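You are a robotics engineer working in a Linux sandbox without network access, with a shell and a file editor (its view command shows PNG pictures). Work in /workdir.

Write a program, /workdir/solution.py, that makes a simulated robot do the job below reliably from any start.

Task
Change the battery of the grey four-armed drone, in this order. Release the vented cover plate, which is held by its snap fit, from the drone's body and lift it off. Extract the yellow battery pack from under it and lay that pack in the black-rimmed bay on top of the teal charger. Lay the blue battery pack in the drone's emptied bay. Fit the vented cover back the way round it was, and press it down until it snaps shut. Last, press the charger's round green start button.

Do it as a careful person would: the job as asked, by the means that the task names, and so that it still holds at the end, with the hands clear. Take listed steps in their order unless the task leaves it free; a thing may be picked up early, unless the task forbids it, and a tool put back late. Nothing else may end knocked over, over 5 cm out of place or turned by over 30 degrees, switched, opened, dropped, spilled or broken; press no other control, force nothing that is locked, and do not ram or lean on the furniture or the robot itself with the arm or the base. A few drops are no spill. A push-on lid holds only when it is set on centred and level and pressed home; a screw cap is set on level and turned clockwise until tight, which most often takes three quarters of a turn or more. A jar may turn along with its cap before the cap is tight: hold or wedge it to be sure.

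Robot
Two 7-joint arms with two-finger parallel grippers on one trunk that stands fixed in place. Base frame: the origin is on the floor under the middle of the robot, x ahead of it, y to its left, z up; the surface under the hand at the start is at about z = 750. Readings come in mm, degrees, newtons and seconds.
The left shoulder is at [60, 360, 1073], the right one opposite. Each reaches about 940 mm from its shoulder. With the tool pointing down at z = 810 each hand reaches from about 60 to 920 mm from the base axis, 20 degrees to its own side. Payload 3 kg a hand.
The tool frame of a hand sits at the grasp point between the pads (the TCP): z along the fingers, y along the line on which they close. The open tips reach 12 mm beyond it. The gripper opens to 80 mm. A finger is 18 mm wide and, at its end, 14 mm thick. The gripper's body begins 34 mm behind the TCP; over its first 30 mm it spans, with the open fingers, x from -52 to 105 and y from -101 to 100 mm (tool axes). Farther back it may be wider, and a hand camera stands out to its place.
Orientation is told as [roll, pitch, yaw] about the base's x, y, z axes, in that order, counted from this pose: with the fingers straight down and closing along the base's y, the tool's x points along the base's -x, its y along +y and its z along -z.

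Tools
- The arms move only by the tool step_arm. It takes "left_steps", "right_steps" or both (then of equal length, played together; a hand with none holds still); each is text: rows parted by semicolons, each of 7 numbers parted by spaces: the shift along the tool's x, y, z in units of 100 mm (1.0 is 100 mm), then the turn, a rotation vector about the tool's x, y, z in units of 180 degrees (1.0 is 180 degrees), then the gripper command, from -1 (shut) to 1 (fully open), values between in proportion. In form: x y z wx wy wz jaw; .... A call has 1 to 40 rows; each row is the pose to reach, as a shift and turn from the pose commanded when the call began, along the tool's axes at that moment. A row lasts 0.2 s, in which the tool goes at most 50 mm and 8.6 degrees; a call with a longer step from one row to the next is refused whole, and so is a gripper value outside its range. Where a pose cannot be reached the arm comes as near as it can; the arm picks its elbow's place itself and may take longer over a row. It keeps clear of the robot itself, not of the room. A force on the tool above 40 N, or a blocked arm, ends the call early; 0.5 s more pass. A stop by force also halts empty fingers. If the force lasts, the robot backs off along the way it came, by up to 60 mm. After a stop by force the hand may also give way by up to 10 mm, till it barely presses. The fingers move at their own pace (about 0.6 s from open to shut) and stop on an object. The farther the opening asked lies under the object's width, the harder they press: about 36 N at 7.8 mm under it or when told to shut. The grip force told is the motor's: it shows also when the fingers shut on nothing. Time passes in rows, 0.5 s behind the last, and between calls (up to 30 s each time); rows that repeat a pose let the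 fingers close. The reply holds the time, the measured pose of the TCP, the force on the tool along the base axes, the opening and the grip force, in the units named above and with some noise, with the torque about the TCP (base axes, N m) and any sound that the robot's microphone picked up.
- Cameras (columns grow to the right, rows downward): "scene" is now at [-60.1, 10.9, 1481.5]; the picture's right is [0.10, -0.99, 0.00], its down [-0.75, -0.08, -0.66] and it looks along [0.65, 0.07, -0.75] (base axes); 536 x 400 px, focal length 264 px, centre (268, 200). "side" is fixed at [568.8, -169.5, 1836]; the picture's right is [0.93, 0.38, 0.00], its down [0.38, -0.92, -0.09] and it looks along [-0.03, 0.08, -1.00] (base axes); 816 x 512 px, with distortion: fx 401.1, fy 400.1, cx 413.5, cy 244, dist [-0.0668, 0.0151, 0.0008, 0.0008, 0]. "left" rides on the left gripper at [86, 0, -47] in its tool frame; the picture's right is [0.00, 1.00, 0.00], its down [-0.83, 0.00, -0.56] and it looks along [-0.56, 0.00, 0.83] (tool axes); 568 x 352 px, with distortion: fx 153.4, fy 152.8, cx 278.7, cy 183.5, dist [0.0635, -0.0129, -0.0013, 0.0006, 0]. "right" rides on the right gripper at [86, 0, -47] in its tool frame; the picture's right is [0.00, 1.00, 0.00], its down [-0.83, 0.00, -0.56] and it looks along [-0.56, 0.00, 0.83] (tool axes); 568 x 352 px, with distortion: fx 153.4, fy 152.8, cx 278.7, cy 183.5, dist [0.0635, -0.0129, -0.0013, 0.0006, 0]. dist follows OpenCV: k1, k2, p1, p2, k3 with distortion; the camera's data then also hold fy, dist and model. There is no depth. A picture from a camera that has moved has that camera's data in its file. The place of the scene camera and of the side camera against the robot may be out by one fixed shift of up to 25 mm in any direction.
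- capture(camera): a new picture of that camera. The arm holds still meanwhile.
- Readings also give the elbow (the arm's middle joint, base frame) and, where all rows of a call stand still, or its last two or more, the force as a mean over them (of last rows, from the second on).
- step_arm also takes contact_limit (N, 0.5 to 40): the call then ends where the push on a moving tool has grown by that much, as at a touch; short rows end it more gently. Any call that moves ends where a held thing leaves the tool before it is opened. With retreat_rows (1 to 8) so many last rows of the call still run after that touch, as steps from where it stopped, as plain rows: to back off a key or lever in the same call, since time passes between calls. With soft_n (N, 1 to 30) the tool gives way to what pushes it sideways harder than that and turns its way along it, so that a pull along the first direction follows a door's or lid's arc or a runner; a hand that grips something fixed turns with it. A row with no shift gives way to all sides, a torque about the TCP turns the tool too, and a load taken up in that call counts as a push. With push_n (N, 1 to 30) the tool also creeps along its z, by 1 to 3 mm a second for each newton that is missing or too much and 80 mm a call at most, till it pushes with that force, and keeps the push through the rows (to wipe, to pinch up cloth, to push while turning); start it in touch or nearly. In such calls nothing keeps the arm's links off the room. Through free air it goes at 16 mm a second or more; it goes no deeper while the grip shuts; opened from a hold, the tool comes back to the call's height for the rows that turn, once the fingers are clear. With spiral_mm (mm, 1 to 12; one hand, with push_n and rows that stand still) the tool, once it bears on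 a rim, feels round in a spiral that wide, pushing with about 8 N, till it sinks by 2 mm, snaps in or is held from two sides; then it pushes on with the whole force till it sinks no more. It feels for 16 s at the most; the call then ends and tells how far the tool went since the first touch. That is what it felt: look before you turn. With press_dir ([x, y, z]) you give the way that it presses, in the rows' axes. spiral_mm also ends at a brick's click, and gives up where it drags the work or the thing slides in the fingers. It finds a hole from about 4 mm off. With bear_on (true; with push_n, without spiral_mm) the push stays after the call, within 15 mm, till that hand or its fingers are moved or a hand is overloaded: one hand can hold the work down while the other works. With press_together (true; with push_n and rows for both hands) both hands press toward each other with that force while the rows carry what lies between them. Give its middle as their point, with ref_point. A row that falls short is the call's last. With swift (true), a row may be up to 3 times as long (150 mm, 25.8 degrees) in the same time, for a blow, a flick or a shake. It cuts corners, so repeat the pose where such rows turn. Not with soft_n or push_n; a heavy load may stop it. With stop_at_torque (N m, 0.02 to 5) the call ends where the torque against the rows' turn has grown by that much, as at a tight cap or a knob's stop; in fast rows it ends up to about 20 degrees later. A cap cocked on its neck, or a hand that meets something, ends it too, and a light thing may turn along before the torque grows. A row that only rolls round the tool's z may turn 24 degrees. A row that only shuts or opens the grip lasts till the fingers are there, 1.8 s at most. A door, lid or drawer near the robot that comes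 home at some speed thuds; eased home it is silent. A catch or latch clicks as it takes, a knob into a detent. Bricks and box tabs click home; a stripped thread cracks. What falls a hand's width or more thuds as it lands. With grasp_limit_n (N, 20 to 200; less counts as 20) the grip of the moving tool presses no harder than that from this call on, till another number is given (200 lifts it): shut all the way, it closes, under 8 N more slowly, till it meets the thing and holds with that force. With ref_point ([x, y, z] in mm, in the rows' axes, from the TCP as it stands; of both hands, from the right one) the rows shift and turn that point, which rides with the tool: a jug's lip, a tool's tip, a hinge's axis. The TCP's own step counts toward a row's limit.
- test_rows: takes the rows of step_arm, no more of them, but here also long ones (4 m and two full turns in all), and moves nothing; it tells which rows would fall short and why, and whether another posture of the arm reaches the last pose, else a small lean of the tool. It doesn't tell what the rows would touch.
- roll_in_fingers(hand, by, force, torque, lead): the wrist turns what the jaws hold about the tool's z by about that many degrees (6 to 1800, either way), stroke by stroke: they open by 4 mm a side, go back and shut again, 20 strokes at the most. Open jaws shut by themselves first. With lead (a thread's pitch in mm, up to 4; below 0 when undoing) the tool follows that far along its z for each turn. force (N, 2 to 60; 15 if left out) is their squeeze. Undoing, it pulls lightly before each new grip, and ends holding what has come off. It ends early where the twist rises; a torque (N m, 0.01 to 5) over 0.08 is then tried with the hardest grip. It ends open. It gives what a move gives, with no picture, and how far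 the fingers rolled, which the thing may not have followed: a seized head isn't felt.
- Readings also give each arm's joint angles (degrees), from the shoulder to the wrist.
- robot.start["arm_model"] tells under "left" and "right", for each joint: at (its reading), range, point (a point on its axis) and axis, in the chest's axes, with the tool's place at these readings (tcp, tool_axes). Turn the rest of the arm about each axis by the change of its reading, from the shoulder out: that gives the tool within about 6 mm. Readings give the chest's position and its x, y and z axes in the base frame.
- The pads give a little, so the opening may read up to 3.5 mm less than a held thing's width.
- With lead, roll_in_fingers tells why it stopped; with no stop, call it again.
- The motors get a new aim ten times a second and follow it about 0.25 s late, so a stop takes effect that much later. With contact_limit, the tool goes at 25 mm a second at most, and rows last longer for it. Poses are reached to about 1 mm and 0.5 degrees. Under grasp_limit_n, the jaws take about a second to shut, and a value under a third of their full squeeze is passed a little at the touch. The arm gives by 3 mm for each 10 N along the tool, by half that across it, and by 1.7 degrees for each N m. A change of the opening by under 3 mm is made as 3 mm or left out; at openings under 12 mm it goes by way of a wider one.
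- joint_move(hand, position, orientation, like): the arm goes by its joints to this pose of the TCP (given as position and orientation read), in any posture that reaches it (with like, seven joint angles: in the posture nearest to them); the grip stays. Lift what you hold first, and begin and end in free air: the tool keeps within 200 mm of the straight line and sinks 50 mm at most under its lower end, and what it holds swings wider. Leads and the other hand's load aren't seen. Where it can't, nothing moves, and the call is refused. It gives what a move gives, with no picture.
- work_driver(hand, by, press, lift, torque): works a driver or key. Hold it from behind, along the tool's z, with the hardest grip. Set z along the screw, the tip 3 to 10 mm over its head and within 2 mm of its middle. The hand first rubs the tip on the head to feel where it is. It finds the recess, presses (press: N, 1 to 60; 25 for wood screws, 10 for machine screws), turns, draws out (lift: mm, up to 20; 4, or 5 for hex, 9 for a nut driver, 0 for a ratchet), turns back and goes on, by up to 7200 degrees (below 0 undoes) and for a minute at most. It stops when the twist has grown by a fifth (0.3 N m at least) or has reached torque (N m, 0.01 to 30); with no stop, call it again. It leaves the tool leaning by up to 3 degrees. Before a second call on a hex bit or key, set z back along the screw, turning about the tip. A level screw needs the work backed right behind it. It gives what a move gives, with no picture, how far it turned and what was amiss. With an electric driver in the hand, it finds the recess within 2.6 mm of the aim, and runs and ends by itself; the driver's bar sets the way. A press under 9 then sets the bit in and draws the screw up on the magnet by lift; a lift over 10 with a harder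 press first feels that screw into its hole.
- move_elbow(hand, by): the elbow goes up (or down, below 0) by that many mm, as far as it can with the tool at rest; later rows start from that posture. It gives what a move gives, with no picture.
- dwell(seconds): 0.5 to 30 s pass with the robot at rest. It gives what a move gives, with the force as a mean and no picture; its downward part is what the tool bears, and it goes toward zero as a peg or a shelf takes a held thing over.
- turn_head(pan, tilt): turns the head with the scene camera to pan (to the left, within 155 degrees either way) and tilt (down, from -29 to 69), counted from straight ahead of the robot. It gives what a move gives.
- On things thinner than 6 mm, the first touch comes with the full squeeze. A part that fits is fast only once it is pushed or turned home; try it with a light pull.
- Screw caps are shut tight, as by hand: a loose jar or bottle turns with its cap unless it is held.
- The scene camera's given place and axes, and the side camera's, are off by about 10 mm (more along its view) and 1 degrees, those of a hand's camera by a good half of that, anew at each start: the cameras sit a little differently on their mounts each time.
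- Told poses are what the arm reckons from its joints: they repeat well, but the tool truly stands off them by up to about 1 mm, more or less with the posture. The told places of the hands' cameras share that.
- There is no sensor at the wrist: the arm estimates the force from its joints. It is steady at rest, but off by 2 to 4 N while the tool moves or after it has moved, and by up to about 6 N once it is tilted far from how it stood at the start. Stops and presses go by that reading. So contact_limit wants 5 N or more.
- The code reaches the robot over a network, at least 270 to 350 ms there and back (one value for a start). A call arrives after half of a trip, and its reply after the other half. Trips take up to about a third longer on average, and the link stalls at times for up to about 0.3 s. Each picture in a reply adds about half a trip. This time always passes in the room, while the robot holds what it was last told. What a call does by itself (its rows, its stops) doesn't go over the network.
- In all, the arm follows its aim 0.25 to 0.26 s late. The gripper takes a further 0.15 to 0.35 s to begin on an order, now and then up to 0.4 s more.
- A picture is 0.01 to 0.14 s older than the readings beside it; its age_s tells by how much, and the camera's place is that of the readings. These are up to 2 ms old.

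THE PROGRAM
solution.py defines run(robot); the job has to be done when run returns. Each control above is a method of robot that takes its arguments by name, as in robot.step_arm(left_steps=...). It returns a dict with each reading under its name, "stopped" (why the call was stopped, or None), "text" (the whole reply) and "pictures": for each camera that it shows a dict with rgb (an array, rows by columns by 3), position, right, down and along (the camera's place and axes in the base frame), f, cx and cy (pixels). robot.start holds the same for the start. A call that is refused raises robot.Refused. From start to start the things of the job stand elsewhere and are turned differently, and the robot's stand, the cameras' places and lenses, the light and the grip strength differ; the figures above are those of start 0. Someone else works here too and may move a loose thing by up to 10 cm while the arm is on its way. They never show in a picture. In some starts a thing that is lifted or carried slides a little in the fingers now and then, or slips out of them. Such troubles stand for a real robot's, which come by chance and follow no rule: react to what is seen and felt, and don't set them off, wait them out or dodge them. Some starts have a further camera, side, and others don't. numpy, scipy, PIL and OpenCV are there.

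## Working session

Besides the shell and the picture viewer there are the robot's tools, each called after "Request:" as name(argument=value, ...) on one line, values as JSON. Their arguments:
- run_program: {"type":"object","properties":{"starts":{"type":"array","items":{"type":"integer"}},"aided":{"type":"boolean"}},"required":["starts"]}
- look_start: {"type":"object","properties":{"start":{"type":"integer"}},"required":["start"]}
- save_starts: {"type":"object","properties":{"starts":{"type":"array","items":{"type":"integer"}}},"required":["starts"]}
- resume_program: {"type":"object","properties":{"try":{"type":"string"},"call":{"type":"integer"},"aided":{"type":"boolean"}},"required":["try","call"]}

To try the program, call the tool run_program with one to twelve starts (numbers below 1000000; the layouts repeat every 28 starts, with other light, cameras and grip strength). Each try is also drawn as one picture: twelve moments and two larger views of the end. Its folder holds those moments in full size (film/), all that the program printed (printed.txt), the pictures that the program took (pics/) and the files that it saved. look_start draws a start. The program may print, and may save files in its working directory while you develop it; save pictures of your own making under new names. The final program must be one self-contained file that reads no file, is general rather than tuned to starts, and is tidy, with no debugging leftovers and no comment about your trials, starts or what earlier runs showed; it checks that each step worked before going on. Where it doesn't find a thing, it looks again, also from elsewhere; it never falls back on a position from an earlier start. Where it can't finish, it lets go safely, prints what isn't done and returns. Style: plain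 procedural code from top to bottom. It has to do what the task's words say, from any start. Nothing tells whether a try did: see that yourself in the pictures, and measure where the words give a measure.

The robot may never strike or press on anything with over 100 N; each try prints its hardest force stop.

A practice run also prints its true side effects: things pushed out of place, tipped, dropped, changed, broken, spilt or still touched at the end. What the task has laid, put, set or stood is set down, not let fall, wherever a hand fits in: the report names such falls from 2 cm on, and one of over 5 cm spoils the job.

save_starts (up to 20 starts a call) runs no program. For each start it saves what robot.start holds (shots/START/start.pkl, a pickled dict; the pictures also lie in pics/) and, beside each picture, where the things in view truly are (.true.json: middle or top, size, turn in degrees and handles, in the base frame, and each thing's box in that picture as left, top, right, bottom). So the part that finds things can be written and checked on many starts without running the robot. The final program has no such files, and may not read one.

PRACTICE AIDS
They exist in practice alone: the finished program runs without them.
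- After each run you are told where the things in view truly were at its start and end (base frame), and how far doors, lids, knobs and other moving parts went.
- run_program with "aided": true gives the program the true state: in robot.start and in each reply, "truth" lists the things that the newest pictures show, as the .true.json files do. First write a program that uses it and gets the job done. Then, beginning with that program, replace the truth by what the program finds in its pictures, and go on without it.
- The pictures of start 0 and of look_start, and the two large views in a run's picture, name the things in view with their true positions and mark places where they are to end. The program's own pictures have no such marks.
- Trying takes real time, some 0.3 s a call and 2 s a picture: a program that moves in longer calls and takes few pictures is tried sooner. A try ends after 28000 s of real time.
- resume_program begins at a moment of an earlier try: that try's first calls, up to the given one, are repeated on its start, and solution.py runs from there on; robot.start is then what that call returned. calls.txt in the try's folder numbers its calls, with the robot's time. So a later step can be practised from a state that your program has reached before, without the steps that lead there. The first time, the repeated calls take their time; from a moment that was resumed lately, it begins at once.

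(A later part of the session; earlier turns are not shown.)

Request:
run_program(starts=[28,33,40,41,42,43,44,45,46,47], aided=true)

```text
start 28: the program ran to its end; ended at 266 s after 170 calls; force stops 0; side effects: none; picture: runs/039_start28/film.png
truly, at the start (base frame, mm): drone frame middle [415.0, 187.0, 780.0], turned -90.0 degrees; yellow battery pack middle [415.0, 169.0, 790.0], turned -90.0 degrees; charger bay top [862.0, -344.0, 780.0], turned -90.0 degrees; blue battery pack middle [359.0, -134.0, 760.0], turned 113.0 degrees; charger start button middle [796.0, -420.0, 782.0], slid to -0.0 (shut 0.0, open 2.0); brushless motor middle [548.0, -332.0, 762.0], turned -70.0 degrees; brushless motor middle [562.0, -381.0, 762.0], turned -25.0 degrees; brushless motor middle [599.0, -334.0, 762.0], turned 60.0 degrees; brushless motor middle [581.0, -426.0, 762.0], turned -170.0 degrees; space key middle [615.0, 167.0, 755.0], slid to -0.0 (shut 0.0, open 1.0); letter n key middle [633.0, 159.0, 756.0], slid to -0.0 (shut 0.0, open 1.0); letter b key middle [632.0, 177.0, 756.0], slid to -0.0 (shut 0.0, open 1.0); letter m key middle [634.0, 140.0, 756.0], slid to -0.0 (shut 0.0, open 1.0); letter h key middle [651.0, 169.0, 757.0], slid to -0.0 (shut 0.0, open 1.0); letter j key middle [651.0, 150.0, 757.0], slid to -0.0 (shut 0.0, open 1.0); letter v key middle [632.0, 196.0, 756.0], slid to -0.0 (shut 0.0, open 1.0)
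truly, at the end (base frame, mm): drone frame middle [414.0, 187.0, 780.0], turned -90.0 degrees; yellow battery pack middle [861.0, -344.0, 790.0], turned -90.0 degrees; charger bay top [862.0, -344.0, 780.0], turned -90.0 degrees; blue battery pack middle [415.0, 171.0, 763.0], turned -103.0 degrees; charger start button middle [796.0, -420.0, 782.0], slid to -0.0 (shut 0.0, open 2.0); brushless motor middle [548.0, -332.0, 762.0], turned -70.0 degrees; brushless motor middle [562.0, -381.0, 762.0], turned -25.0 degrees; brushless motor middle [599.0, -334.0, 762.0], turned 60.0 degrees; brushless motor middle [581.0, -426.0, 762.0], turned -170.0 degrees; orange propeller middle [555.0, -475.0, 753.0], turned -62.0 degrees; steel parts dish middle [688.0, -400.0, 771.0], turned -90.0 degrees; insulating tape middle [682.0, -225.0, 759.0], turned -90.0 degrees; printed socket block middle [448.0, 515.0, 767.0], turned -90.0 degrees; spare drone shell middle [472.0, 489.0, 765.0], turned -90.0 degrees; red printed clip middle [480.0, 485.0, 763.0], turned -90.0 degrees; orange propeller middle [573.0, -523.0, 753.0], turned 13.0 degrees
truly, parts that move: charger start button slides from 0 (shut) to 2 (open) mm: -0 at the start, -0 to 1.3 on the way, -0 at the end; space key slides from 0 (shut) to 1 (open) mm: -0 at the start, -0 to -0 on the way, -0 at the end; letter n key slides from 0 (shut) to 1 (open) mm: -0 at the start, -0 to -0 on the way, -0 at the end; letter b key slides from 0 (shut) to 1 (open) mm: -0 at the start, -0 to -0 on the way, -0 at the end; letter m key slides from 0 (shut) to 1 (open) mm: -0 at the start, -0 to -0 on the way, -0 at the end; letter h key slides from 0 (shut) to 1 (open) mm: -0 at the start, -0 to -0 on the way, -0 at the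 end; letter j key slides from 0 (shut) to 1 (open) mm: -0 at the start, -0 to -0 on the way, -0 at the end; letter v key slides from 0 (shut) to 1 (open) mm: -0 at the start, -0 to -0 on the way, -0 at the end
The battery is changed and the charger started.

start 33: the program ran to its end; ended at 318 s after 201 calls; force stops 0; side effects: none; picture: runs/039_start33/film.png
truly, at the start (base frame, mm): drone frame middle [365.0, 187.0, 780.0], turned -90.0 degrees; yellow battery pack middle [365.0, 169.0, 790.0], turned -90.0 degrees; charger bay top [812.0, -344.0, 780.0], turned -90.0 degrees; blue battery pack middle [437.0, -207.0, 760.0], turned 23.0 degrees; drone battery bay top [365.0, 169.0, 753.0], turned -102.0 degrees; charger start button middle [746.0, -420.0, 782.0], slid to -0.0 (shut 0.0, open 2.0); vented cover middle [369.0, 171.0, 796.0], turned -90.0 degrees; space key middle [565.0, 167.0, 755.0], slid to -0.0 (shut 0.0, open 1.0); letter n key middle [583.0, 159.0, 756.0], slid to -0.0 (shut 0.0, open 1.0); letter m key middle [584.0, 141.0, 756.0], slid to -0.0 (shut 0.0, open 1.0); letter b key middle [582.0, 177.0, 756.0], slid to -0.0 (shut 0.0, open 1.0); comma key middle [584.0, 122.0, 756.0], slid to -0.0 (shut 0.0, open 1.0); right alt key middle [567.0, 98.0, 755.0], slid to -0.0 (shut 0.0, open 1.0); letter v key middle [582.0, 196.0, 756.0], slid to -0.0 (shut 0.0, open 1.0); letter j key middle [601.0, 150.0, 757.0], slid to -0.0 (shut 0.0, open 1.0); letter h key middle [601.0, 169.0, 757.0], slid to -0.0 (shut 0.0, open 1.0)
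truly, at the end (base frame, mm): drone frame middle [364.0, 186.0, 780.0], turned -89.0 degrees; yellow battery pack middle [812.0, -344.0, 790.0], turned -90.0 degrees; charger bay top [812.0, -344.0, 780.0], turned -90.0 degrees; blue battery pack middle [364.0, 169.0, 763.0], turned -102.0 degrees; charger start button middle [746.0, -420.0, 782.0], slid to -0.0 (shut 0.0, open 2.0); brushless motor middle [498.0, -332.0, 762.0], turned -70.0 degrees; brushless motor middle [512.0, -381.0, 762.0], turned -25.0 degrees; brushless motor middle [549.0, -334.0, 762.0], turned 60.0 degrees; brushless motor middle [531.0, -426.0, 762.0], turned -170.0 degrees; orange propeller middle [505.0, -475.0, 753.0], turned -62.0 degrees; steel parts dish middle [638.0, -400.0, 771.0], turned -90.0 degrees; insulating tape middle [632.0, -225.0, 759.0], turned -90.0 degrees; red printed clip middle [430.0, 485.0, 763.0], turned -90.0 degrees; spare drone shell middle [421.0, 490.0, 765.0], turned -90.0 degrees; printed socket block middle [398.0, 515.0, 767.0], turned -90.0 degrees; orange propeller middle [523.0, -523.0, 753.0], turned 13.0 degrees
truly, parts that move: charger start button slides from 0 (shut) to 2 (open) mm: -0 at the start, -0 to 1.7 on the way, -0 at the end; space key slides from 0 (shut) to 1 (open) mm: -0 at the start, -0 to -0 on the way, -0 at the end; letter n key slides from 0 (shut) to 1 (open) mm: -0 at the start, -0 to -0 on the way, -0 at the end; letter m key slides from 0 (shut) to 1 (open) mm: -0 at the start, -0 to -0 on the way, -0 at the end; letter b key slides from 0 (shut) to 1 (open) mm: -0 at the start, -0 to -0 on the way, -0 at the end; comma key slides from 0 (shut) to 1 (open) mm: -0 at the start, -0 to -0 on the way, -0 at the end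; right alt key slides from 0 (shut) to 1 (open) mm: -0 at the start, -0 to -0 on the way, -0 at the end; letter v key slides from 0 (shut) to 1 (open) mm: -0 at the start, -0 to -0 on the way, -0 at the end
Trying to find the drone: the two hands don't see the drone in the same place.
Trying to lay the blue pack in the drone: the blue pack isn't where it was a moment ago.
The battery is changed and the charger started.

start 40: the program ran to its end; ended at 272 s after 176 calls; force stops 0; side effects: none; picture: runs/039_start40/film.png
truly, at the start (base frame, mm): drone frame middle [415.0, 187.0, 780.0], turned -90.0 degrees; yellow battery pack middle [415.0, 169.0, 790.0], turned -90.0 degrees; charger bay top [862.0, -344.0, 780.0], turned -90.0 degrees; blue battery pack middle [522.0, -146.0, 760.0], turned -108.0 degrees; drone battery bay top [415.0, 169.0, 753.0], turned -102.0 degrees; charger start button middle [796.0, -420.0, 782.0], slid to -0.0 (shut 0.0, open 2.0); vented cover middle [419.0, 170.0, 796.0], turned -90.0 degrees; brushless motor middle [548.0, -332.0, 762.0], turned -70.0 degrees; space key middle [615.0, 167.0, 755.0], slid to -0.0 (shut 0.0, open 1.0); right alt key middle [617.0, 98.0, 755.0], slid to -0.0 (shut 0.0, open 1.0); letter n key middle [633.0, 159.0, 756.0], slid to -0.0 (shut 0.0, open 1.0); letter m key middle [634.0, 140.0, 756.0], slid to -0.0 (shut 0.0, open 1.0); letter b key middle [632.0, 177.0, 756.0], slid to -0.0 (shut 0.0, open 1.0); comma key middle [634.0, 122.0, 756.0], slid to -0.0 (shut 0.0, open 1.0); letter v key middle [632.0, 196.0, 756.0], slid to -0.0 (shut 0.0, open 1.0); dot key middle [635.0, 104.0, 756.0], slid to -0.0 (shut 0.0, open 1.0)
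truly, at the end (base frame, mm): drone frame middle [415.0, 187.0, 780.0], turned -91.0 degrees; yellow battery pack middle [861.0, -345.0, 790.0], turned -90.0 degrees; charger bay top [862.0, -344.0, 780.0], turned -90.0 degrees; blue battery pack middle [414.0, 170.0, 763.0], turned -103.0 degrees; charger start button middle [796.0, -420.0, 782.0], slid to -0.0 (shut 0.0, open 2.0); brushless motor middle [548.0, -332.0, 762.0], turned -70.0 degrees; brushless motor middle [562.0, -381.0, 762.0], turned -25.0 degrees; brushless motor middle [599.0, -334.0, 762.0], turned 60.0 degrees; brushless motor middle [581.0, -426.0, 762.0], turned -170.0 degrees; orange propeller middle [555.0, -475.0, 753.0], turned -62.0 degrees; steel parts dish middle [688.0, -400.0, 771.0], turned -90.0 degrees; insulating tape middle [682.0, -225.0, 759.0], turned -90.0 degrees; spare drone shell middle [472.0, 489.0, 765.0], turned -90.0 degrees; orange propeller middle [573.0, -523.0, 753.0], turned 13.0 degrees; wireless mouse middle [664.0, -143.0, 765.0], turned -87.0 degrees; plastic spatula middle [328.0, 522.0, 761.0], turned 91.0 degrees
truly, parts that move: charger start button slides from 0 (shut) to 2 (open) mm: -0 at the start, -0 to 1.4 on the way, -0 at the end; space key slides from 0 (shut) to 1 (open) mm: -0 at the start, -0 to -0 on the way, -0 at the end; right alt key slides from 0 (shut) to 1 (open) mm: -0 at the start, -0 to -0 on the way, -0 at the end; letter n key slides from 0 (shut) to 1 (open) mm: -0 at the start, -0 to -0 on the way, -0 at the end; letter m key slides from 0 (shut) to 1 (open) mm: -0 at the start, -0 to -0 on the way, -0 at the end; letter b key slides from 0 (shut) to 1 (open) mm: -0 at the start, -0 to -0 on the way, -0 at the end; comma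 key slides from 0 (shut) to 1 (open) mm: -0 at the start, -0 to -0 on the way, -0 at the end; letter v key slides from 0 (shut) to 1 (open) mm: -0 at the start, -0 to -0 on the way, -0 at the end
The battery is changed and the charger started.

start 41: the program ran to its end; ended at 258 s after 164 calls; force stops 0; side effects: none; picture: runs/039_start41/film.png
truly, at the start (base frame, mm): drone frame middle [365.0, 137.0, 780.0], turned -90.0 degrees; yellow battery pack middle [365.0, 119.0, 790.0], turned -90.0 degrees; charger bay top [812.0, -394.0, 780.0], turned -90.0 degrees; blue battery pack middle [368.0, -227.0, 760.0], turned 111.0 degrees; drone battery bay top [365.0, 119.0, 753.0], turned -102.0 degrees; charger start button middle [746.0, -470.0, 782.0], slid to -0.0 (shut 0.0, open 2.0); brushless motor middle [498.0, -382.0, 762.0], turned -70.0 degrees; brushless motor middle [549.0, -384.0, 762.0], turned 60.0 degrees; brushless motor middle [512.0, -431.0, 762.0], turned -25.0 degrees; wireless mouse middle [614.0, -193.0, 765.0], turned -87.0 degrees; insulating tape middle [632.0, -275.0, 759.0], turned -90.0 degrees; vented cover middle [369.0, 120.0, 796.0], turned -90.0 degrees; mouse menu button middle [640.0, -203.0, 767.0], slid to -0.0 (shut 0.0, open 1.0); keypad enter key middle [584.0, -149.0, 756.0], slid to -0.0 (shut 0.0, open 1.0); mouse main button middle [639.0, -179.0, 768.0], slid to -0.0 (shut 0.0, open 1.0); keypad point key middle [574.0, -131.0, 755.0], slid to -0.0 (shut 0.0, open 1.0)
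truly, at the end (base frame, mm): drone frame middle [364.0, 136.0, 780.0], turned -91.0 degrees; yellow battery pack middle [811.0, -394.0, 790.0], turned -90.0 degrees; charger bay top [812.0, -394.0, 780.0], turned -90.0 degrees; blue battery pack middle [363.0, 119.0, 763.0], turned -104.0 degrees; drone battery bay top [364.0, 119.0, 753.0], turned -104.0 degrees; charger start button middle [746.0, -470.0, 782.0], slid to -0.0 (shut 0.0, open 2.0); brushless motor middle [498.0, -382.0, 762.0], turned -70.0 degrees; brushless motor middle [512.0, -431.0, 762.0], turned -25.0 degrees; brushless motor middle [549.0, -384.0, 762.0], turned 60.0 degrees; brushless motor middle [531.0, -476.0, 762.0], turned -170.0 degrees; orange propeller middle [505.0, -525.0, 753.0], turned -62.0 degrees; steel parts dish middle [638.0, -450.0, 771.0], turned -90.0 degrees; insulating tape middle [632.0, -275.0, 759.0], turned -90.0 degrees; printed socket block middle [398.0, 465.0, 767.0], turned -90.0 degrees; red printed clip middle [430.0, 435.0, 763.0], turned -90.0 degrees; spare drone shell middle [422.0, 439.0, 765.0], turned -90.0 degrees
truly, parts that move: charger start button slides from 0 (shut) to 2 (open) mm: -0 at the start, -0 to 1.8 on the way, -0 at the end; mouse menu button slides from 0 (shut) to 1 (open) mm: -0 at the start, -0 to -0 on the way, -0 at the end; keypad enter key slides from 0 (shut) to 1 (open) mm: -0 at the start, -0 to -0 on the way, -0 at the end; mouse main button slides from 0 (shut) to 1 (open) mm: -0 at the start, -0 to -0 on the way, -0 at the end; keypad point key slides from 0 (shut) to 1 (open) mm: -0 at the start, -0 to -0 on the way, -0 at the end; space key slides from 0 (shut) to 1 (open) mm: -0 at the start, -0 to -0 on the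 way, -0 at the end; left alt key slides from 0 (shut) to 1 (open) mm: -0 at the start, -0 to -0 on the way, -0 at the end; function key slides from 0 (shut) to 1 (open) mm: -0 at the start, -0 to -0 on the way, -0 at the end
The battery is changed and the charger started.

start 42: the program ran to its end; ended at 335 s after 213 calls; force stops 0; side effects: none; picture: runs/039_start42/film.png
truly, at the start (base frame, mm): drone frame middle [415.0, 137.0, 780.0], turned -90.0 degrees; yellow battery pack middle [415.0, 119.0, 790.0], turned -90.0 degrees; charger bay top [862.0, -394.0, 780.0], turned -90.0 degrees; blue battery pack middle [408.0, -334.0, 760.0], turned -150.0 degrees; drone battery bay top [415.0, 119.0, 753.0], turned -102.0 degrees; charger start button middle [796.0, -470.0, 782.0], slid to -0.0 (shut 0.0, open 2.0); space key middle [615.0, 117.0, 755.0], slid to -0.0 (shut 0.0, open 1.0); letter n key middle [633.0, 109.0, 756.0], slid to -0.0 (shut 0.0, open 1.0); letter m key middle [634.0, 91.0, 756.0], slid to -0.0 (shut 0.0, open 1.0); letter b key middle [632.0, 127.0, 756.0], slid to -0.0 (shut 0.0, open 1.0); letter j key middle [651.0, 100.0, 757.0], slid to -0.0 (shut 0.0, open 1.0); comma key middle [634.0, 72.0, 756.0], slid to -0.0 (shut 0.0, open 1.0); letter h key middle [651.0, 119.0, 757.0], slid to -0.0 (shut 0.0, open 1.0); letter k key middle [652.0, 82.0, 757.0], slid to -0.0 (shut 0.0, open 1.0); letter v key middle [632.0, 146.0, 756.0], slid to -0.0 (shut 0.0, open 1.0); letter g key middle [650.0, 137.0, 757.0], slid to -0.0 (shut 0.0, open 1.0)
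truly, at the end (base frame, mm): drone frame middle [414.0, 136.0, 780.0], turned -89.0 degrees; yellow battery pack middle [861.0, -394.0, 790.0], turned -90.0 degrees; charger bay top [862.0, -394.0, 780.0], turned -90.0 degrees; blue battery pack middle [413.0, 118.0, 763.0], turned -102.0 degrees; charger start button middle [796.0, -470.0, 782.0], slid to -0.0 (shut 0.0, open 2.0); brushless motor middle [548.0, -382.0, 762.0], turned -70.0 degrees; brushless motor middle [562.0, -431.0, 762.0], turned -25.0 degrees; brushless motor middle [599.0, -384.0, 762.0], turned 60.0 degrees; brushless motor middle [581.0, -476.0, 762.0], turned -170.0 degrees; orange propeller middle [555.0, -525.0, 753.0], turned -62.0 degrees; steel parts dish middle [688.0, -450.0, 771.0], turned -90.0 degrees; insulating tape middle [682.0, -275.0, 759.0], turned -90.0 degrees; spare drone shell middle [471.0, 440.0, 765.0], turned -90.0 degrees; small screwdriver middle [415.0, 476.0, 754.0], turned -103.0 degrees; orange propeller middle [573.0, -573.0, 753.0], turned 13.0 degrees; plastic spatula middle [328.0, 472.0, 761.0], turned 91.0 degrees
truly, parts that move: charger start button slides from 0 (shut) to 2 (open) mm: -0 at the start, -0 to 1.2 on the way, -0 at the end; space key slides from 0 (shut) to 1 (open) mm: -0 at the start, -0 to -0 on the way, -0 at the end; letter n key slides from 0 (shut) to 1 (open) mm: -0 at the start, -0 to -0 on the way, -0 at the end; letter m key slides from 0 (shut) to 1 (open) mm: -0 at the start, -0 to -0 on the way, -0 at the end; letter b key slides from 0 (shut) to 1 (open) mm: -0 at the start, -0 to -0 on the way, -0 at the end; letter j key slides from 0 (shut) to 1 (open) mm: -0 at the start, -0 to -0 on the way, -0 at the end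; comma key slides from 0 (shut) to 1 (open) mm: -0 at the start, -0 to -0 on the way, -0 at the end; letter h key slides from 0 (shut) to 1 (open) mm: -0 at the start, -0 to -0 on the way, -0 at the end
Trying to lay the yellow pack in the charger: the yellow pack slipped out of the fingers.
Trying to lay the yellow pack in the charger: the yellow pack slipped out of the fingers.
Trying to snap the cover back on: the cover slipped out of the fingers.
The battery is changed and the charger started.

start 43: the program ran to its end; ended at 295 s after 187 calls; force stops 0; side effects: none; picture: runs/039_start43/film.png
truly, at the start (base frame, mm): drone frame middle [365.0, 187.0, 780.0], turned -90.0 degrees; yellow battery pack middle [365.0, 169.0, 790.0], turned -90.0 degrees; charger bay top [812.0, -344.0, 780.0], turned -90.0 degrees; blue battery pack middle [353.0, -269.0, 760.0], turned 89.0 degrees; drone battery bay top [365.0, 169.0, 753.0], turned -102.0 degrees; charger start button middle [746.0, -420.0, 782.0], slid to -0.0 (shut 0.0, open 2.0); desktop computer middle [823.0, 88.0, 1091.0], turned -88.0 degrees; lid middle [728.0, 343.0, 848.0], turned -115.0 degrees; letter b key middle [582.0, 177.0, 756.0], slid to -0.0 (shut 0.0, open 1.0); letter v key middle [582.0, 196.0, 756.0], slid to -0.0 (shut 0.0, open 1.0); letter g key middle [600.0, 187.0, 757.0], slid to -0.0 (shut 0.0, open 1.0); space key middle [565.0, 167.0, 755.0], slid to -0.0 (shut 0.0, open 1.0); letter h key middle [601.0, 169.0, 757.0], slid to -0.0 (shut 0.0, open 1.0); letter n key middle [583.0, 159.0, 756.0], slid to -0.0 (shut 0.0, open 1.0); letter f key middle [599.0, 206.0, 757.0], slid to -0.0 (shut 0.0, open 1.0); letter c key middle [581.0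, 214.0, 756.0], slid to -0.0 (shut 0.0, open 1.0)
truly, at the end (base frame, mm): drone frame middle [363.0, 187.0, 780.0], turned -89.0 degrees; yellow battery pack middle [812.0, -344.0, 790.0], turned -90.0 degrees; charger bay top [812.0, -344.0, 780.0], turned -90.0 degrees; blue battery pack middle [364.0, 170.0, 763.0], turned -102.0 degrees; charger start button middle [746.0, -420.0, 782.0], slid to -0.0 (shut 0.0, open 2.0); brushless motor middle [498.0, -332.0, 762.0], turned -70.0 degrees; brushless motor middle [512.0, -381.0, 762.0], turned -25.0 degrees; brushless motor middle [549.0, -334.0, 762.0], turned 60.0 degrees; brushless motor middle [531.0, -426.0, 762.0], turned -170.0 degrees; orange propeller middle [505.0, -475.0, 753.0], turned -62.0 degrees; steel parts dish middle [638.0, -400.0, 771.0], turned -90.0 degrees; insulating tape middle [632.0, -225.0, 759.0], turned -90.0 degrees; red printed clip middle [430.0, 485.0, 763.0], turned -90.0 degrees; spare drone shell middle [421.0, 490.0, 765.0], turned -90.0 degrees; grey printed clip middle [414.0, 503.0, 762.0], turned -90.0 degrees; printed socket block middle [398.0, 515.0, 767.0], turned -90.0 degrees
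truly, parts that move: charger start button slides from 0 (shut) to 2 (open) mm: -0 at the start, -0 to 1.9 on the way, -0 at the end; letter b key slides from 0 (shut) to 1 (open) mm: -0 at the start, -0 to -0 on the way, -0 at the end; letter v key slides from 0 (shut) to 1 (open) mm: -0 at the start, -0 to -0 on the way, -0 at the end; letter g key slides from 0 (shut) to 1 (open) mm: -0 at the start, -0 to -0 on the way, -0 at the end; space key slides from 0 (shut) to 1 (open) mm: -0 at the start, -0 to -0 on the way, -0 at the end; letter h key slides from 0 (shut) to 1 (open) mm: -0 at the start, -0 to -0 on the way, -0 at the end; letter n key slides from 0 (shut) to 1 (open) mm: -0 at the start, -0 to -0 on the way, -0 at the end; letter f key slides from 0 (shut) to 1 (open) mm: -0 at the start, -0 to -0 on the way, -0 at the end
The battery is changed and the charger started.

start 44: the program ran to its end; ended at 245 s after 157 calls; force stops 0; side effects: none; picture: runs/039_start44/film.png
truly, at the start (base frame, mm): drone frame middle [415.0, 187.0, 780.0], turned -90.0 degrees; yellow battery pack middle [415.0, 169.0, 790.0], turned -90.0 degrees; charger bay top [862.0, -344.0, 780.0], turned -90.0 degrees; blue battery pack middle [386.0, 17.0, 760.0], turned -43.0 degrees; drone battery bay top [415.0, 169.0, 753.0], turned -102.0 degrees; charger start button middle [796.0, -420.0, 782.0], slid to -0.0 (shut 0.0, open 2.0); desktop computer middle [873.0, 87.0, 1091.0], turned -88.0 degrees; brushless motor middle [599.0, -334.0, 762.0], turned 60.0 degrees; brushless motor middle [548.0, -332.0, 762.0], turned -70.0 degrees; brushless motor middle [562.0, -381.0, 762.0], turned -25.0 degrees; lid middle [779.0, 343.0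, 848.0], turned -115.0 degrees; insulating tape middle [682.0, -225.0, 759.0], turned -90.0 degrees; computer power button middle [835.0, 21.0, 897.0], slid to -0.0 (shut 0.0, open 2.0); brushless motor middle [581.0, -426.0, 762.0], turned -170.0 degrees; steel parts dish middle [688.0, -400.0, 771.0], turned -90.0 degrees; pocket notebook middle [799.0, 309.0, 821.0], turned -88.0 degrees
truly, at the end (base frame, mm): drone frame middle [413.0, 187.0, 780.0], turned -90.0 degrees; yellow battery pack middle [862.0, -344.0, 790.0], turned -90.0 degrees; charger bay top [862.0, -344.0, 780.0], turned -90.0 degrees; blue battery pack middle [414.0, 169.0, 763.0], turned -102.0 degrees; drone battery bay top [413.0, 170.0, 753.0], turned -102.0 degrees; charger start button middle [796.0, -420.0, 782.0], slid to -0.0 (shut 0.0, open 2.0); brushless motor middle [548.0, -332.0, 762.0], turned -70.0 degrees; brushless motor middle [562.0, -381.0, 762.0], turned -25.0 degrees; brushless motor middle [599.0, -334.0, 762.0], turned 60.0 degrees; brushless motor middle [581.0, -426.0, 762.0], turned -170.0 degrees; orange propeller middle [555.0, -475.0, 753.0], turned -62.0 degrees; steel parts dish middle [688.0, -400.0, 771.0], turned -90.0 degrees; insulating tape middle [682.0, -225.0, 759.0], turned -90.0 degrees; printed socket block middle [448.0, 515.0, 767.0], turned -90.0 degrees; spare drone shell middle [472.0, 489.0, 765.0], turned -90.0 degrees; red printed clip middle [480.0, 485.0, 763.0], turned -90.0 degrees
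truly, parts that move: charger start button slides from 0 (shut) to 2 (open) mm: -0 at the start, -0 to 1.5 on the way, -0 at the end; computer power button slides from 0 (shut) to 2 (open) mm: -0 at the start, -0 to -0 on the way, -0 at the end; space key slides from 0 (shut) to 1 (open) mm: -0 at the start, -0 to -0 on the way, -0 at the end; left alt key slides from 0 (shut) to 1 (open) mm: -0 at the start, -0 to -0 on the way, -0 at the end; function key slides from 0 (shut) to 1 (open) mm: -0 at the start, -0 to -0 on the way, -0 at the end; letter b key slides from 0 (shut) to 1 (open) mm: -0 at the start, -0 to -0 on the way, -0 at the end; letter v key slides from 0 (shut) to 1 (open) mm: -0 at the start, -0 to -0 on the way, -0 at the end; letter n key slides from 0 (shut) to 1 (open) mm: -0 at the start, -0 to -0 on the way, -0 at the end
The battery is changed and the charger started.

start 45: the program ran to its end; ended at 332 s after 226 calls; force stops 0; side effects: none; picture: runs/039_start45/film.png
truly, at the start (base frame, mm): drone frame middle [365.0, 187.0, 780.0], turned -90.0 degrees; yellow battery pack middle [365.0, 169.0, 790.0], turned -90.0 degrees; charger bay top [812.0, -344.0, 780.0], turned -90.0 degrees; blue battery pack middle [293.0, -195.0, 760.0], turned -27.0 degrees; drone battery bay top [365.0, 169.0, 753.0], turned -102.0 degrees; charger start button middle [746.0, -420.0, 782.0], slid to -0.0 (shut 0.0, open 2.0); brushless motor middle [549.0, -334.0, 762.0], turned 60.0 degrees; brushless motor middle [498.0, -332.0, 762.0], turned -70.0 degrees; desktop computer middle [823.0, 87.0, 1091.0], turned -88.0 degrees; brushless motor middle [512.0, -381.0, 762.0], turned -25.0 degrees; insulating tape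 middle [632.0, -225.0, 759.0], turned -90.0 degrees; letter n key middle [583.0, 159.0, 756.0], slid to -0.0 (shut 0.0, open 1.0); letter b key middle [582.0, 177.0, 756.0], slid to -0.0 (shut 0.0, open 1.0); space key middle [565.0, 167.0, 755.0], slid to -0.0 (shut 0.0, open 1.0); computer power button middle [785.0, 21.0, 897.0], slid to -0.0 (shut 0.0, open 2.0); letter h key middle [601.0, 169.0, 757.0], slid to -0.0 (shut 0.0, open 1.0)
truly, at the end (base frame, mm): drone frame middle [364.0, 187.0, 780.0], turned -90.0 degrees; yellow battery pack middle [812.0, -345.0, 790.0], turned -90.0 degrees; charger bay top [812.0, -344.0, 780.0], turned -90.0 degrees; blue battery pack middle [364.0, 169.0, 763.0], turned -102.0 degrees; charger start button middle [746.0, -420.0, 782.0], slid to -0.0 (shut 0.0, open 2.0); brushless motor middle [498.0, -332.0, 762.0], turned -70.0 degrees; brushless motor middle [512.0, -381.0, 762.0], turned -25.0 degrees; brushless motor middle [549.0, -334.0, 762.0], turned 60.0 degrees; brushless motor middle [531.0, -426.0, 762.0], turned -170.0 degrees; orange propeller middle [505.0, -475.0, 753.0], turned -62.0 degrees; steel parts dish middle [638.0, -400.0, 771.0], turned -90.0 degrees; insulating tape middle [632.0, -225.0, 759.0], turned -90.0 degrees; red printed clip middle [430.0, 485.0, 763.0], turned -90.0 degrees; spare drone shell middle [422.0, 489.0, 765.0], turned -90.0 degrees; printed socket block middle [398.0, 515.0, 767.0], turned -90.0 degrees; orange propeller middle [523.0, -523.0, 753.0], turned 13.0 degrees
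truly, parts that move: charger start button slides from 0 (shut) to 2 (open) mm: -0 at the start, -0 to 1.4 on the way, -0 at the end; letter n key slides from 0 (shut) to 1 (open) mm: -0 at the start, -0 to -0 on the way, -0 at the end; letter b key slides from 0 (shut) to 1 (open) mm: -0 at the start, -0 to -0 on the way, -0 at the end; space key slides from 0 (shut) to 1 (open) mm: -0 at the start, -0 to -0 on the way, -0 at the end; computer power button slides from 0 (shut) to 2 (open) mm: -0 at the start, -0 to -0 on the way, -0 at the end; letter h key slides from 0 (shut) to 1 (open) mm: -0 at the start, -0 to -0 on the way, -0 at the end; pouch flap turns from 93 (shut) to 0 (open) degrees: -0 at the start, -0 to -0 on the way, -0 at the end; left alt key slides from 0 (shut) to 1 (open) mm: -0 at the start, -0 to -0 on the way, -0 at the end
Trying to lay the blue pack in the drone: the blue pack isn't where it was a moment ago.
Trying to lay the blue pack in the drone: the blue pack isn't where it was a moment ago.
Trying to lay the blue pack in the drone: the blue pack isn't where it was a moment ago.
Trying to lay the blue pack in the drone: the blue pack isn't where it was a moment ago.
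Trying to lay the blue pack in the drone: the blue pack isn't where it was a moment ago.
Trying to lay the blue pack in the drone: the blue pack isn't where it was a moment ago.
The battery is changed and the charger started.

start 46: the program ran to its end; ended at 639 s after 321 calls; force stops 0; side effects: none; picture: runs/039_start46/film.png
truly, at the start (base frame, mm): drone frame middle [365.0, 187.0, 780.0], turned -90.0 degrees; yellow battery pack middle [365.0, 169.0, 790.0], turned -90.0 degrees; charger bay top [812.0, -344.0, 780.0], turned -90.0 degrees; blue battery pack middle [300.0, -201.0, 760.0], turned -48.0 degrees; drone battery bay top [365.0, 169.0, 753.0], turned -102.0 degrees; charger start button middle [746.0, -420.0, 782.0], slid to -0.0 (shut 0.0, open 2.0); vented cover middle [369.0, 170.0, 796.0], turned -90.0 degrees; space key middle [565.0, 167.0, 755.0], slid to -0.0 (shut 0.0, open 1.0); right alt key middle [567.0, 98.0, 755.0], slid to -0.0 (shut 0.0, open 1.0); letter m key middle [584.0, 140.0, 756.0], slid to -0.0 (shut 0.0, open 1.0); comma key middle [584.0, 122.0, 756.0], slid to -0.0 (shut 0.0, open 1.0); letter n key middle [583.0, 159.0, 756.0], slid to -0.0 (shut 0.0, open 1.0); dot key middle [585.0, 104.0, 756.0], slid to -0.0 (shut 0.0, open 1.0); menu key middle [568.0, 73.0, 755.0], slid to -0.0 (shut 0.0, open 1.0); letter b key middle [582.0, 177.0, 756.0], slid to -0.0 (shut 0.0, open 1.0); slash key middle [586.0, 85.0, 756.0], slid to -0.0 (shut 0.0, open 1.0)
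truly, at the end (base frame, mm): drone frame middle [363.0, 187.0, 780.0], turned -89.0 degrees; yellow battery pack middle [811.0, -344.0, 790.0], turned -90.0 degrees; charger bay top [812.0, -344.0, 780.0], turned -90.0 degrees; blue battery pack middle [364.0, 170.0, 763.0], turned -102.0 degrees; drone battery bay top [363.0, 169.0, 753.0], turned -102.0 degrees; charger start button middle [746.0, -420.0, 782.0], slid to -0.0 (shut 0.0, open 2.0); brushless motor middle [498.0, -332.0, 762.0], turned -70.0 degrees; brushless motor middle [512.0, -381.0, 762.0], turned -25.0 degrees; brushless motor middle [549.0, -334.0, 762.0], turned 60.0 degrees; brushless motor middle [531.0, -426.0, 762.0], turned -170.0 degrees; orange propeller middle [505.0, -475.0, 753.0], turned -62.0 degrees; steel parts dish middle [638.0, -400.0, 771.0], turned -90.0 degrees; insulating tape middle [632.0, -225.0, 759.0], turned -90.0 degrees; red printed clip middle [430.0, 485.0, 763.0], turned -90.0 degrees; spare drone shell middle [422.0, 489.0, 765.0], turned -90.0 degrees; grey printed clip middle [414.0, 503.0, 762.0], turned -90.0 degrees
truly, parts that move: charger start button slides from 0 (shut) to 2 (open) mm: -0 at the start, -0 to 1.2 on the way, -0 at the end; space key slides from 0 (shut) to 1 (open) mm: -0 at the start, -0 to -0 on the way, -0 at the end; right alt key slides from 0 (shut) to 1 (open) mm: -0 at the start, -0 to -0 on the way, -0 at the end; letter m key slides from 0 (shut) to 1 (open) mm: -0 at the start, -0 to -0 on the way, -0 at the end; comma key slides from 0 (shut) to 1 (open) mm: -0 at the start, -0 to -0 on the way, -0 at the end; letter n key slides from 0 (shut) to 1 (open) mm: -0 at the start, -0 to -0 on the way, -0 at the end; dot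 key slides from 0 (shut) to 1 (open) mm: -0 at the start, -0 to -0 on the way, -0 at the end; menu key slides from 0 (shut) to 1 (open) mm: -0 at the start, -0 to -0 on the way, -0 at the end
Trying to release the cover and lift it off: the cover slipped out of the fingers.
Trying to lay the blue pack in the drone: the blue pack is nowhere to be seen.
Trying to lay the blue pack in the drone: the blue pack isn't where it was a moment ago.
The battery is changed and the charger started.

start 47: the program ran to its end; ended at 259 s after 163 calls; force stops 0; side effects: none; picture: runs/039_start47/film.png
truly, at the start (base frame, mm): drone frame middle [365.0, 137.0, 780.0], turned -90.0 degrees; yellow battery pack middle [365.0, 119.0, 790.0], turned -90.0 degrees; charger bay top [812.0, -394.0, 780.0], turned -90.0 degrees; blue battery pack middle [419.0, -343.0, 760.0], turned -172.0 degrees; drone battery bay top [365.0, 119.0, 753.0], turned -102.0 degrees; charger start button middle [746.0, -470.0, 782.0], slid to -0.0 (shut 0.0, open 2.0); vented cover middle [369.0, 120.0, 796.0], turned -90.0 degrees; brushless motor middle [498.0, -382.0, 762.0], turned -70.0 degrees; brushless motor middle [549.0, -384.0, 762.0], turned 60.0 degrees; brushless motor middle [512.0, -431.0, 762.0], turned -25.0 degrees; brushless motor middle [531.0, -476.0, 762.0], turned -170.0 degrees; insulating tape middle [632.0, -275.0, 759.0], turned -90.0 degrees; steel parts dish middle [638.0, -450.0, 771.0], turned -90.0 degrees; wireless mouse middle [614.0, -193.0, 765.0], turned -87.0 degrees; orange propeller middle [505.0, -525.0, 753.0], turned -62.0 degrees; mouse menu button middle [640.0, -203.0, 767.0], slid to -0.0 (shut 0.0, open 1.0)
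truly, at the end (base frame, mm): drone frame middle [363.0, 137.0, 780.0], turned -89.0 degrees; yellow battery pack middle [811.0, -394.0, 790.0], turned -90.0 degrees; charger bay top [812.0, -394.0, 780.0], turned -90.0 degrees; blue battery pack middle [363.0, 120.0, 763.0], turned -101.0 degrees; drone battery bay top [363.0, 119.0, 753.0], turned -101.0 degrees; charger start button middle [746.0, -470.0, 782.0], slid to -0.0 (shut 0.0, open 2.0); brushless motor middle [498.0, -382.0, 762.0], turned -70.0 degrees; brushless motor middle [512.0, -431.0, 762.0], turned -25.0 degrees; brushless motor middle [549.0, -384.0, 762.0], turned 60.0 degrees; brushless motor middle [531.0, -476.0, 762.0], turned -170.0 degrees; orange propeller middle [505.0, -525.0, 753.0], turned -62.0 degrees; steel parts dish middle [638.0, -450.0, 771.0], turned -90.0 degrees; insulating tape middle [632.0, -275.0, 759.0], turned -90.0 degrees; printed socket block middle [398.0, 465.0, 767.0], turned -90.0 degrees; red printed clip middle [430.0, 435.0, 763.0], turned -90.0 degrees; spare drone shell middle [422.0, 439.0, 765.0], turned -90.0 degrees
truly, parts that move: charger start button slides from 0 (shut) to 2 (open) mm: -0 at the start, -0 to 1.9 on the way, -0 at the end; mouse menu button slides from 0 (shut) to 1 (open) mm: -0 at the start, -0 to -0 on the way, -0 at the end; space key slides from 0 (shut) to 1 (open) mm: -0 at the start, -0 to -0 on the way, -0 at the end; right alt key slides from 0 (shut) to 1 (open) mm: -0 at the start, -0 to -0 on the way, -0 at the end; menu key slides from 0 (shut) to 1 (open) mm: -0 at the start, -0 to -0 on the way, -0 at the end; letter n key slides from 0 (shut) to 1 (open) mm: -0 at the start, -0 to -0 on the way, -0 at the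 end; letter m key slides from 0 (shut) to 1 (open) mm: -0 at the start, -0 to -0 on the way, -0 at the end; left alt key slides from 0 (shut) to 1 (open) mm: -0 at the start, -0 to -0 on the way, -0 at the end
The battery is changed and the charger started.
```

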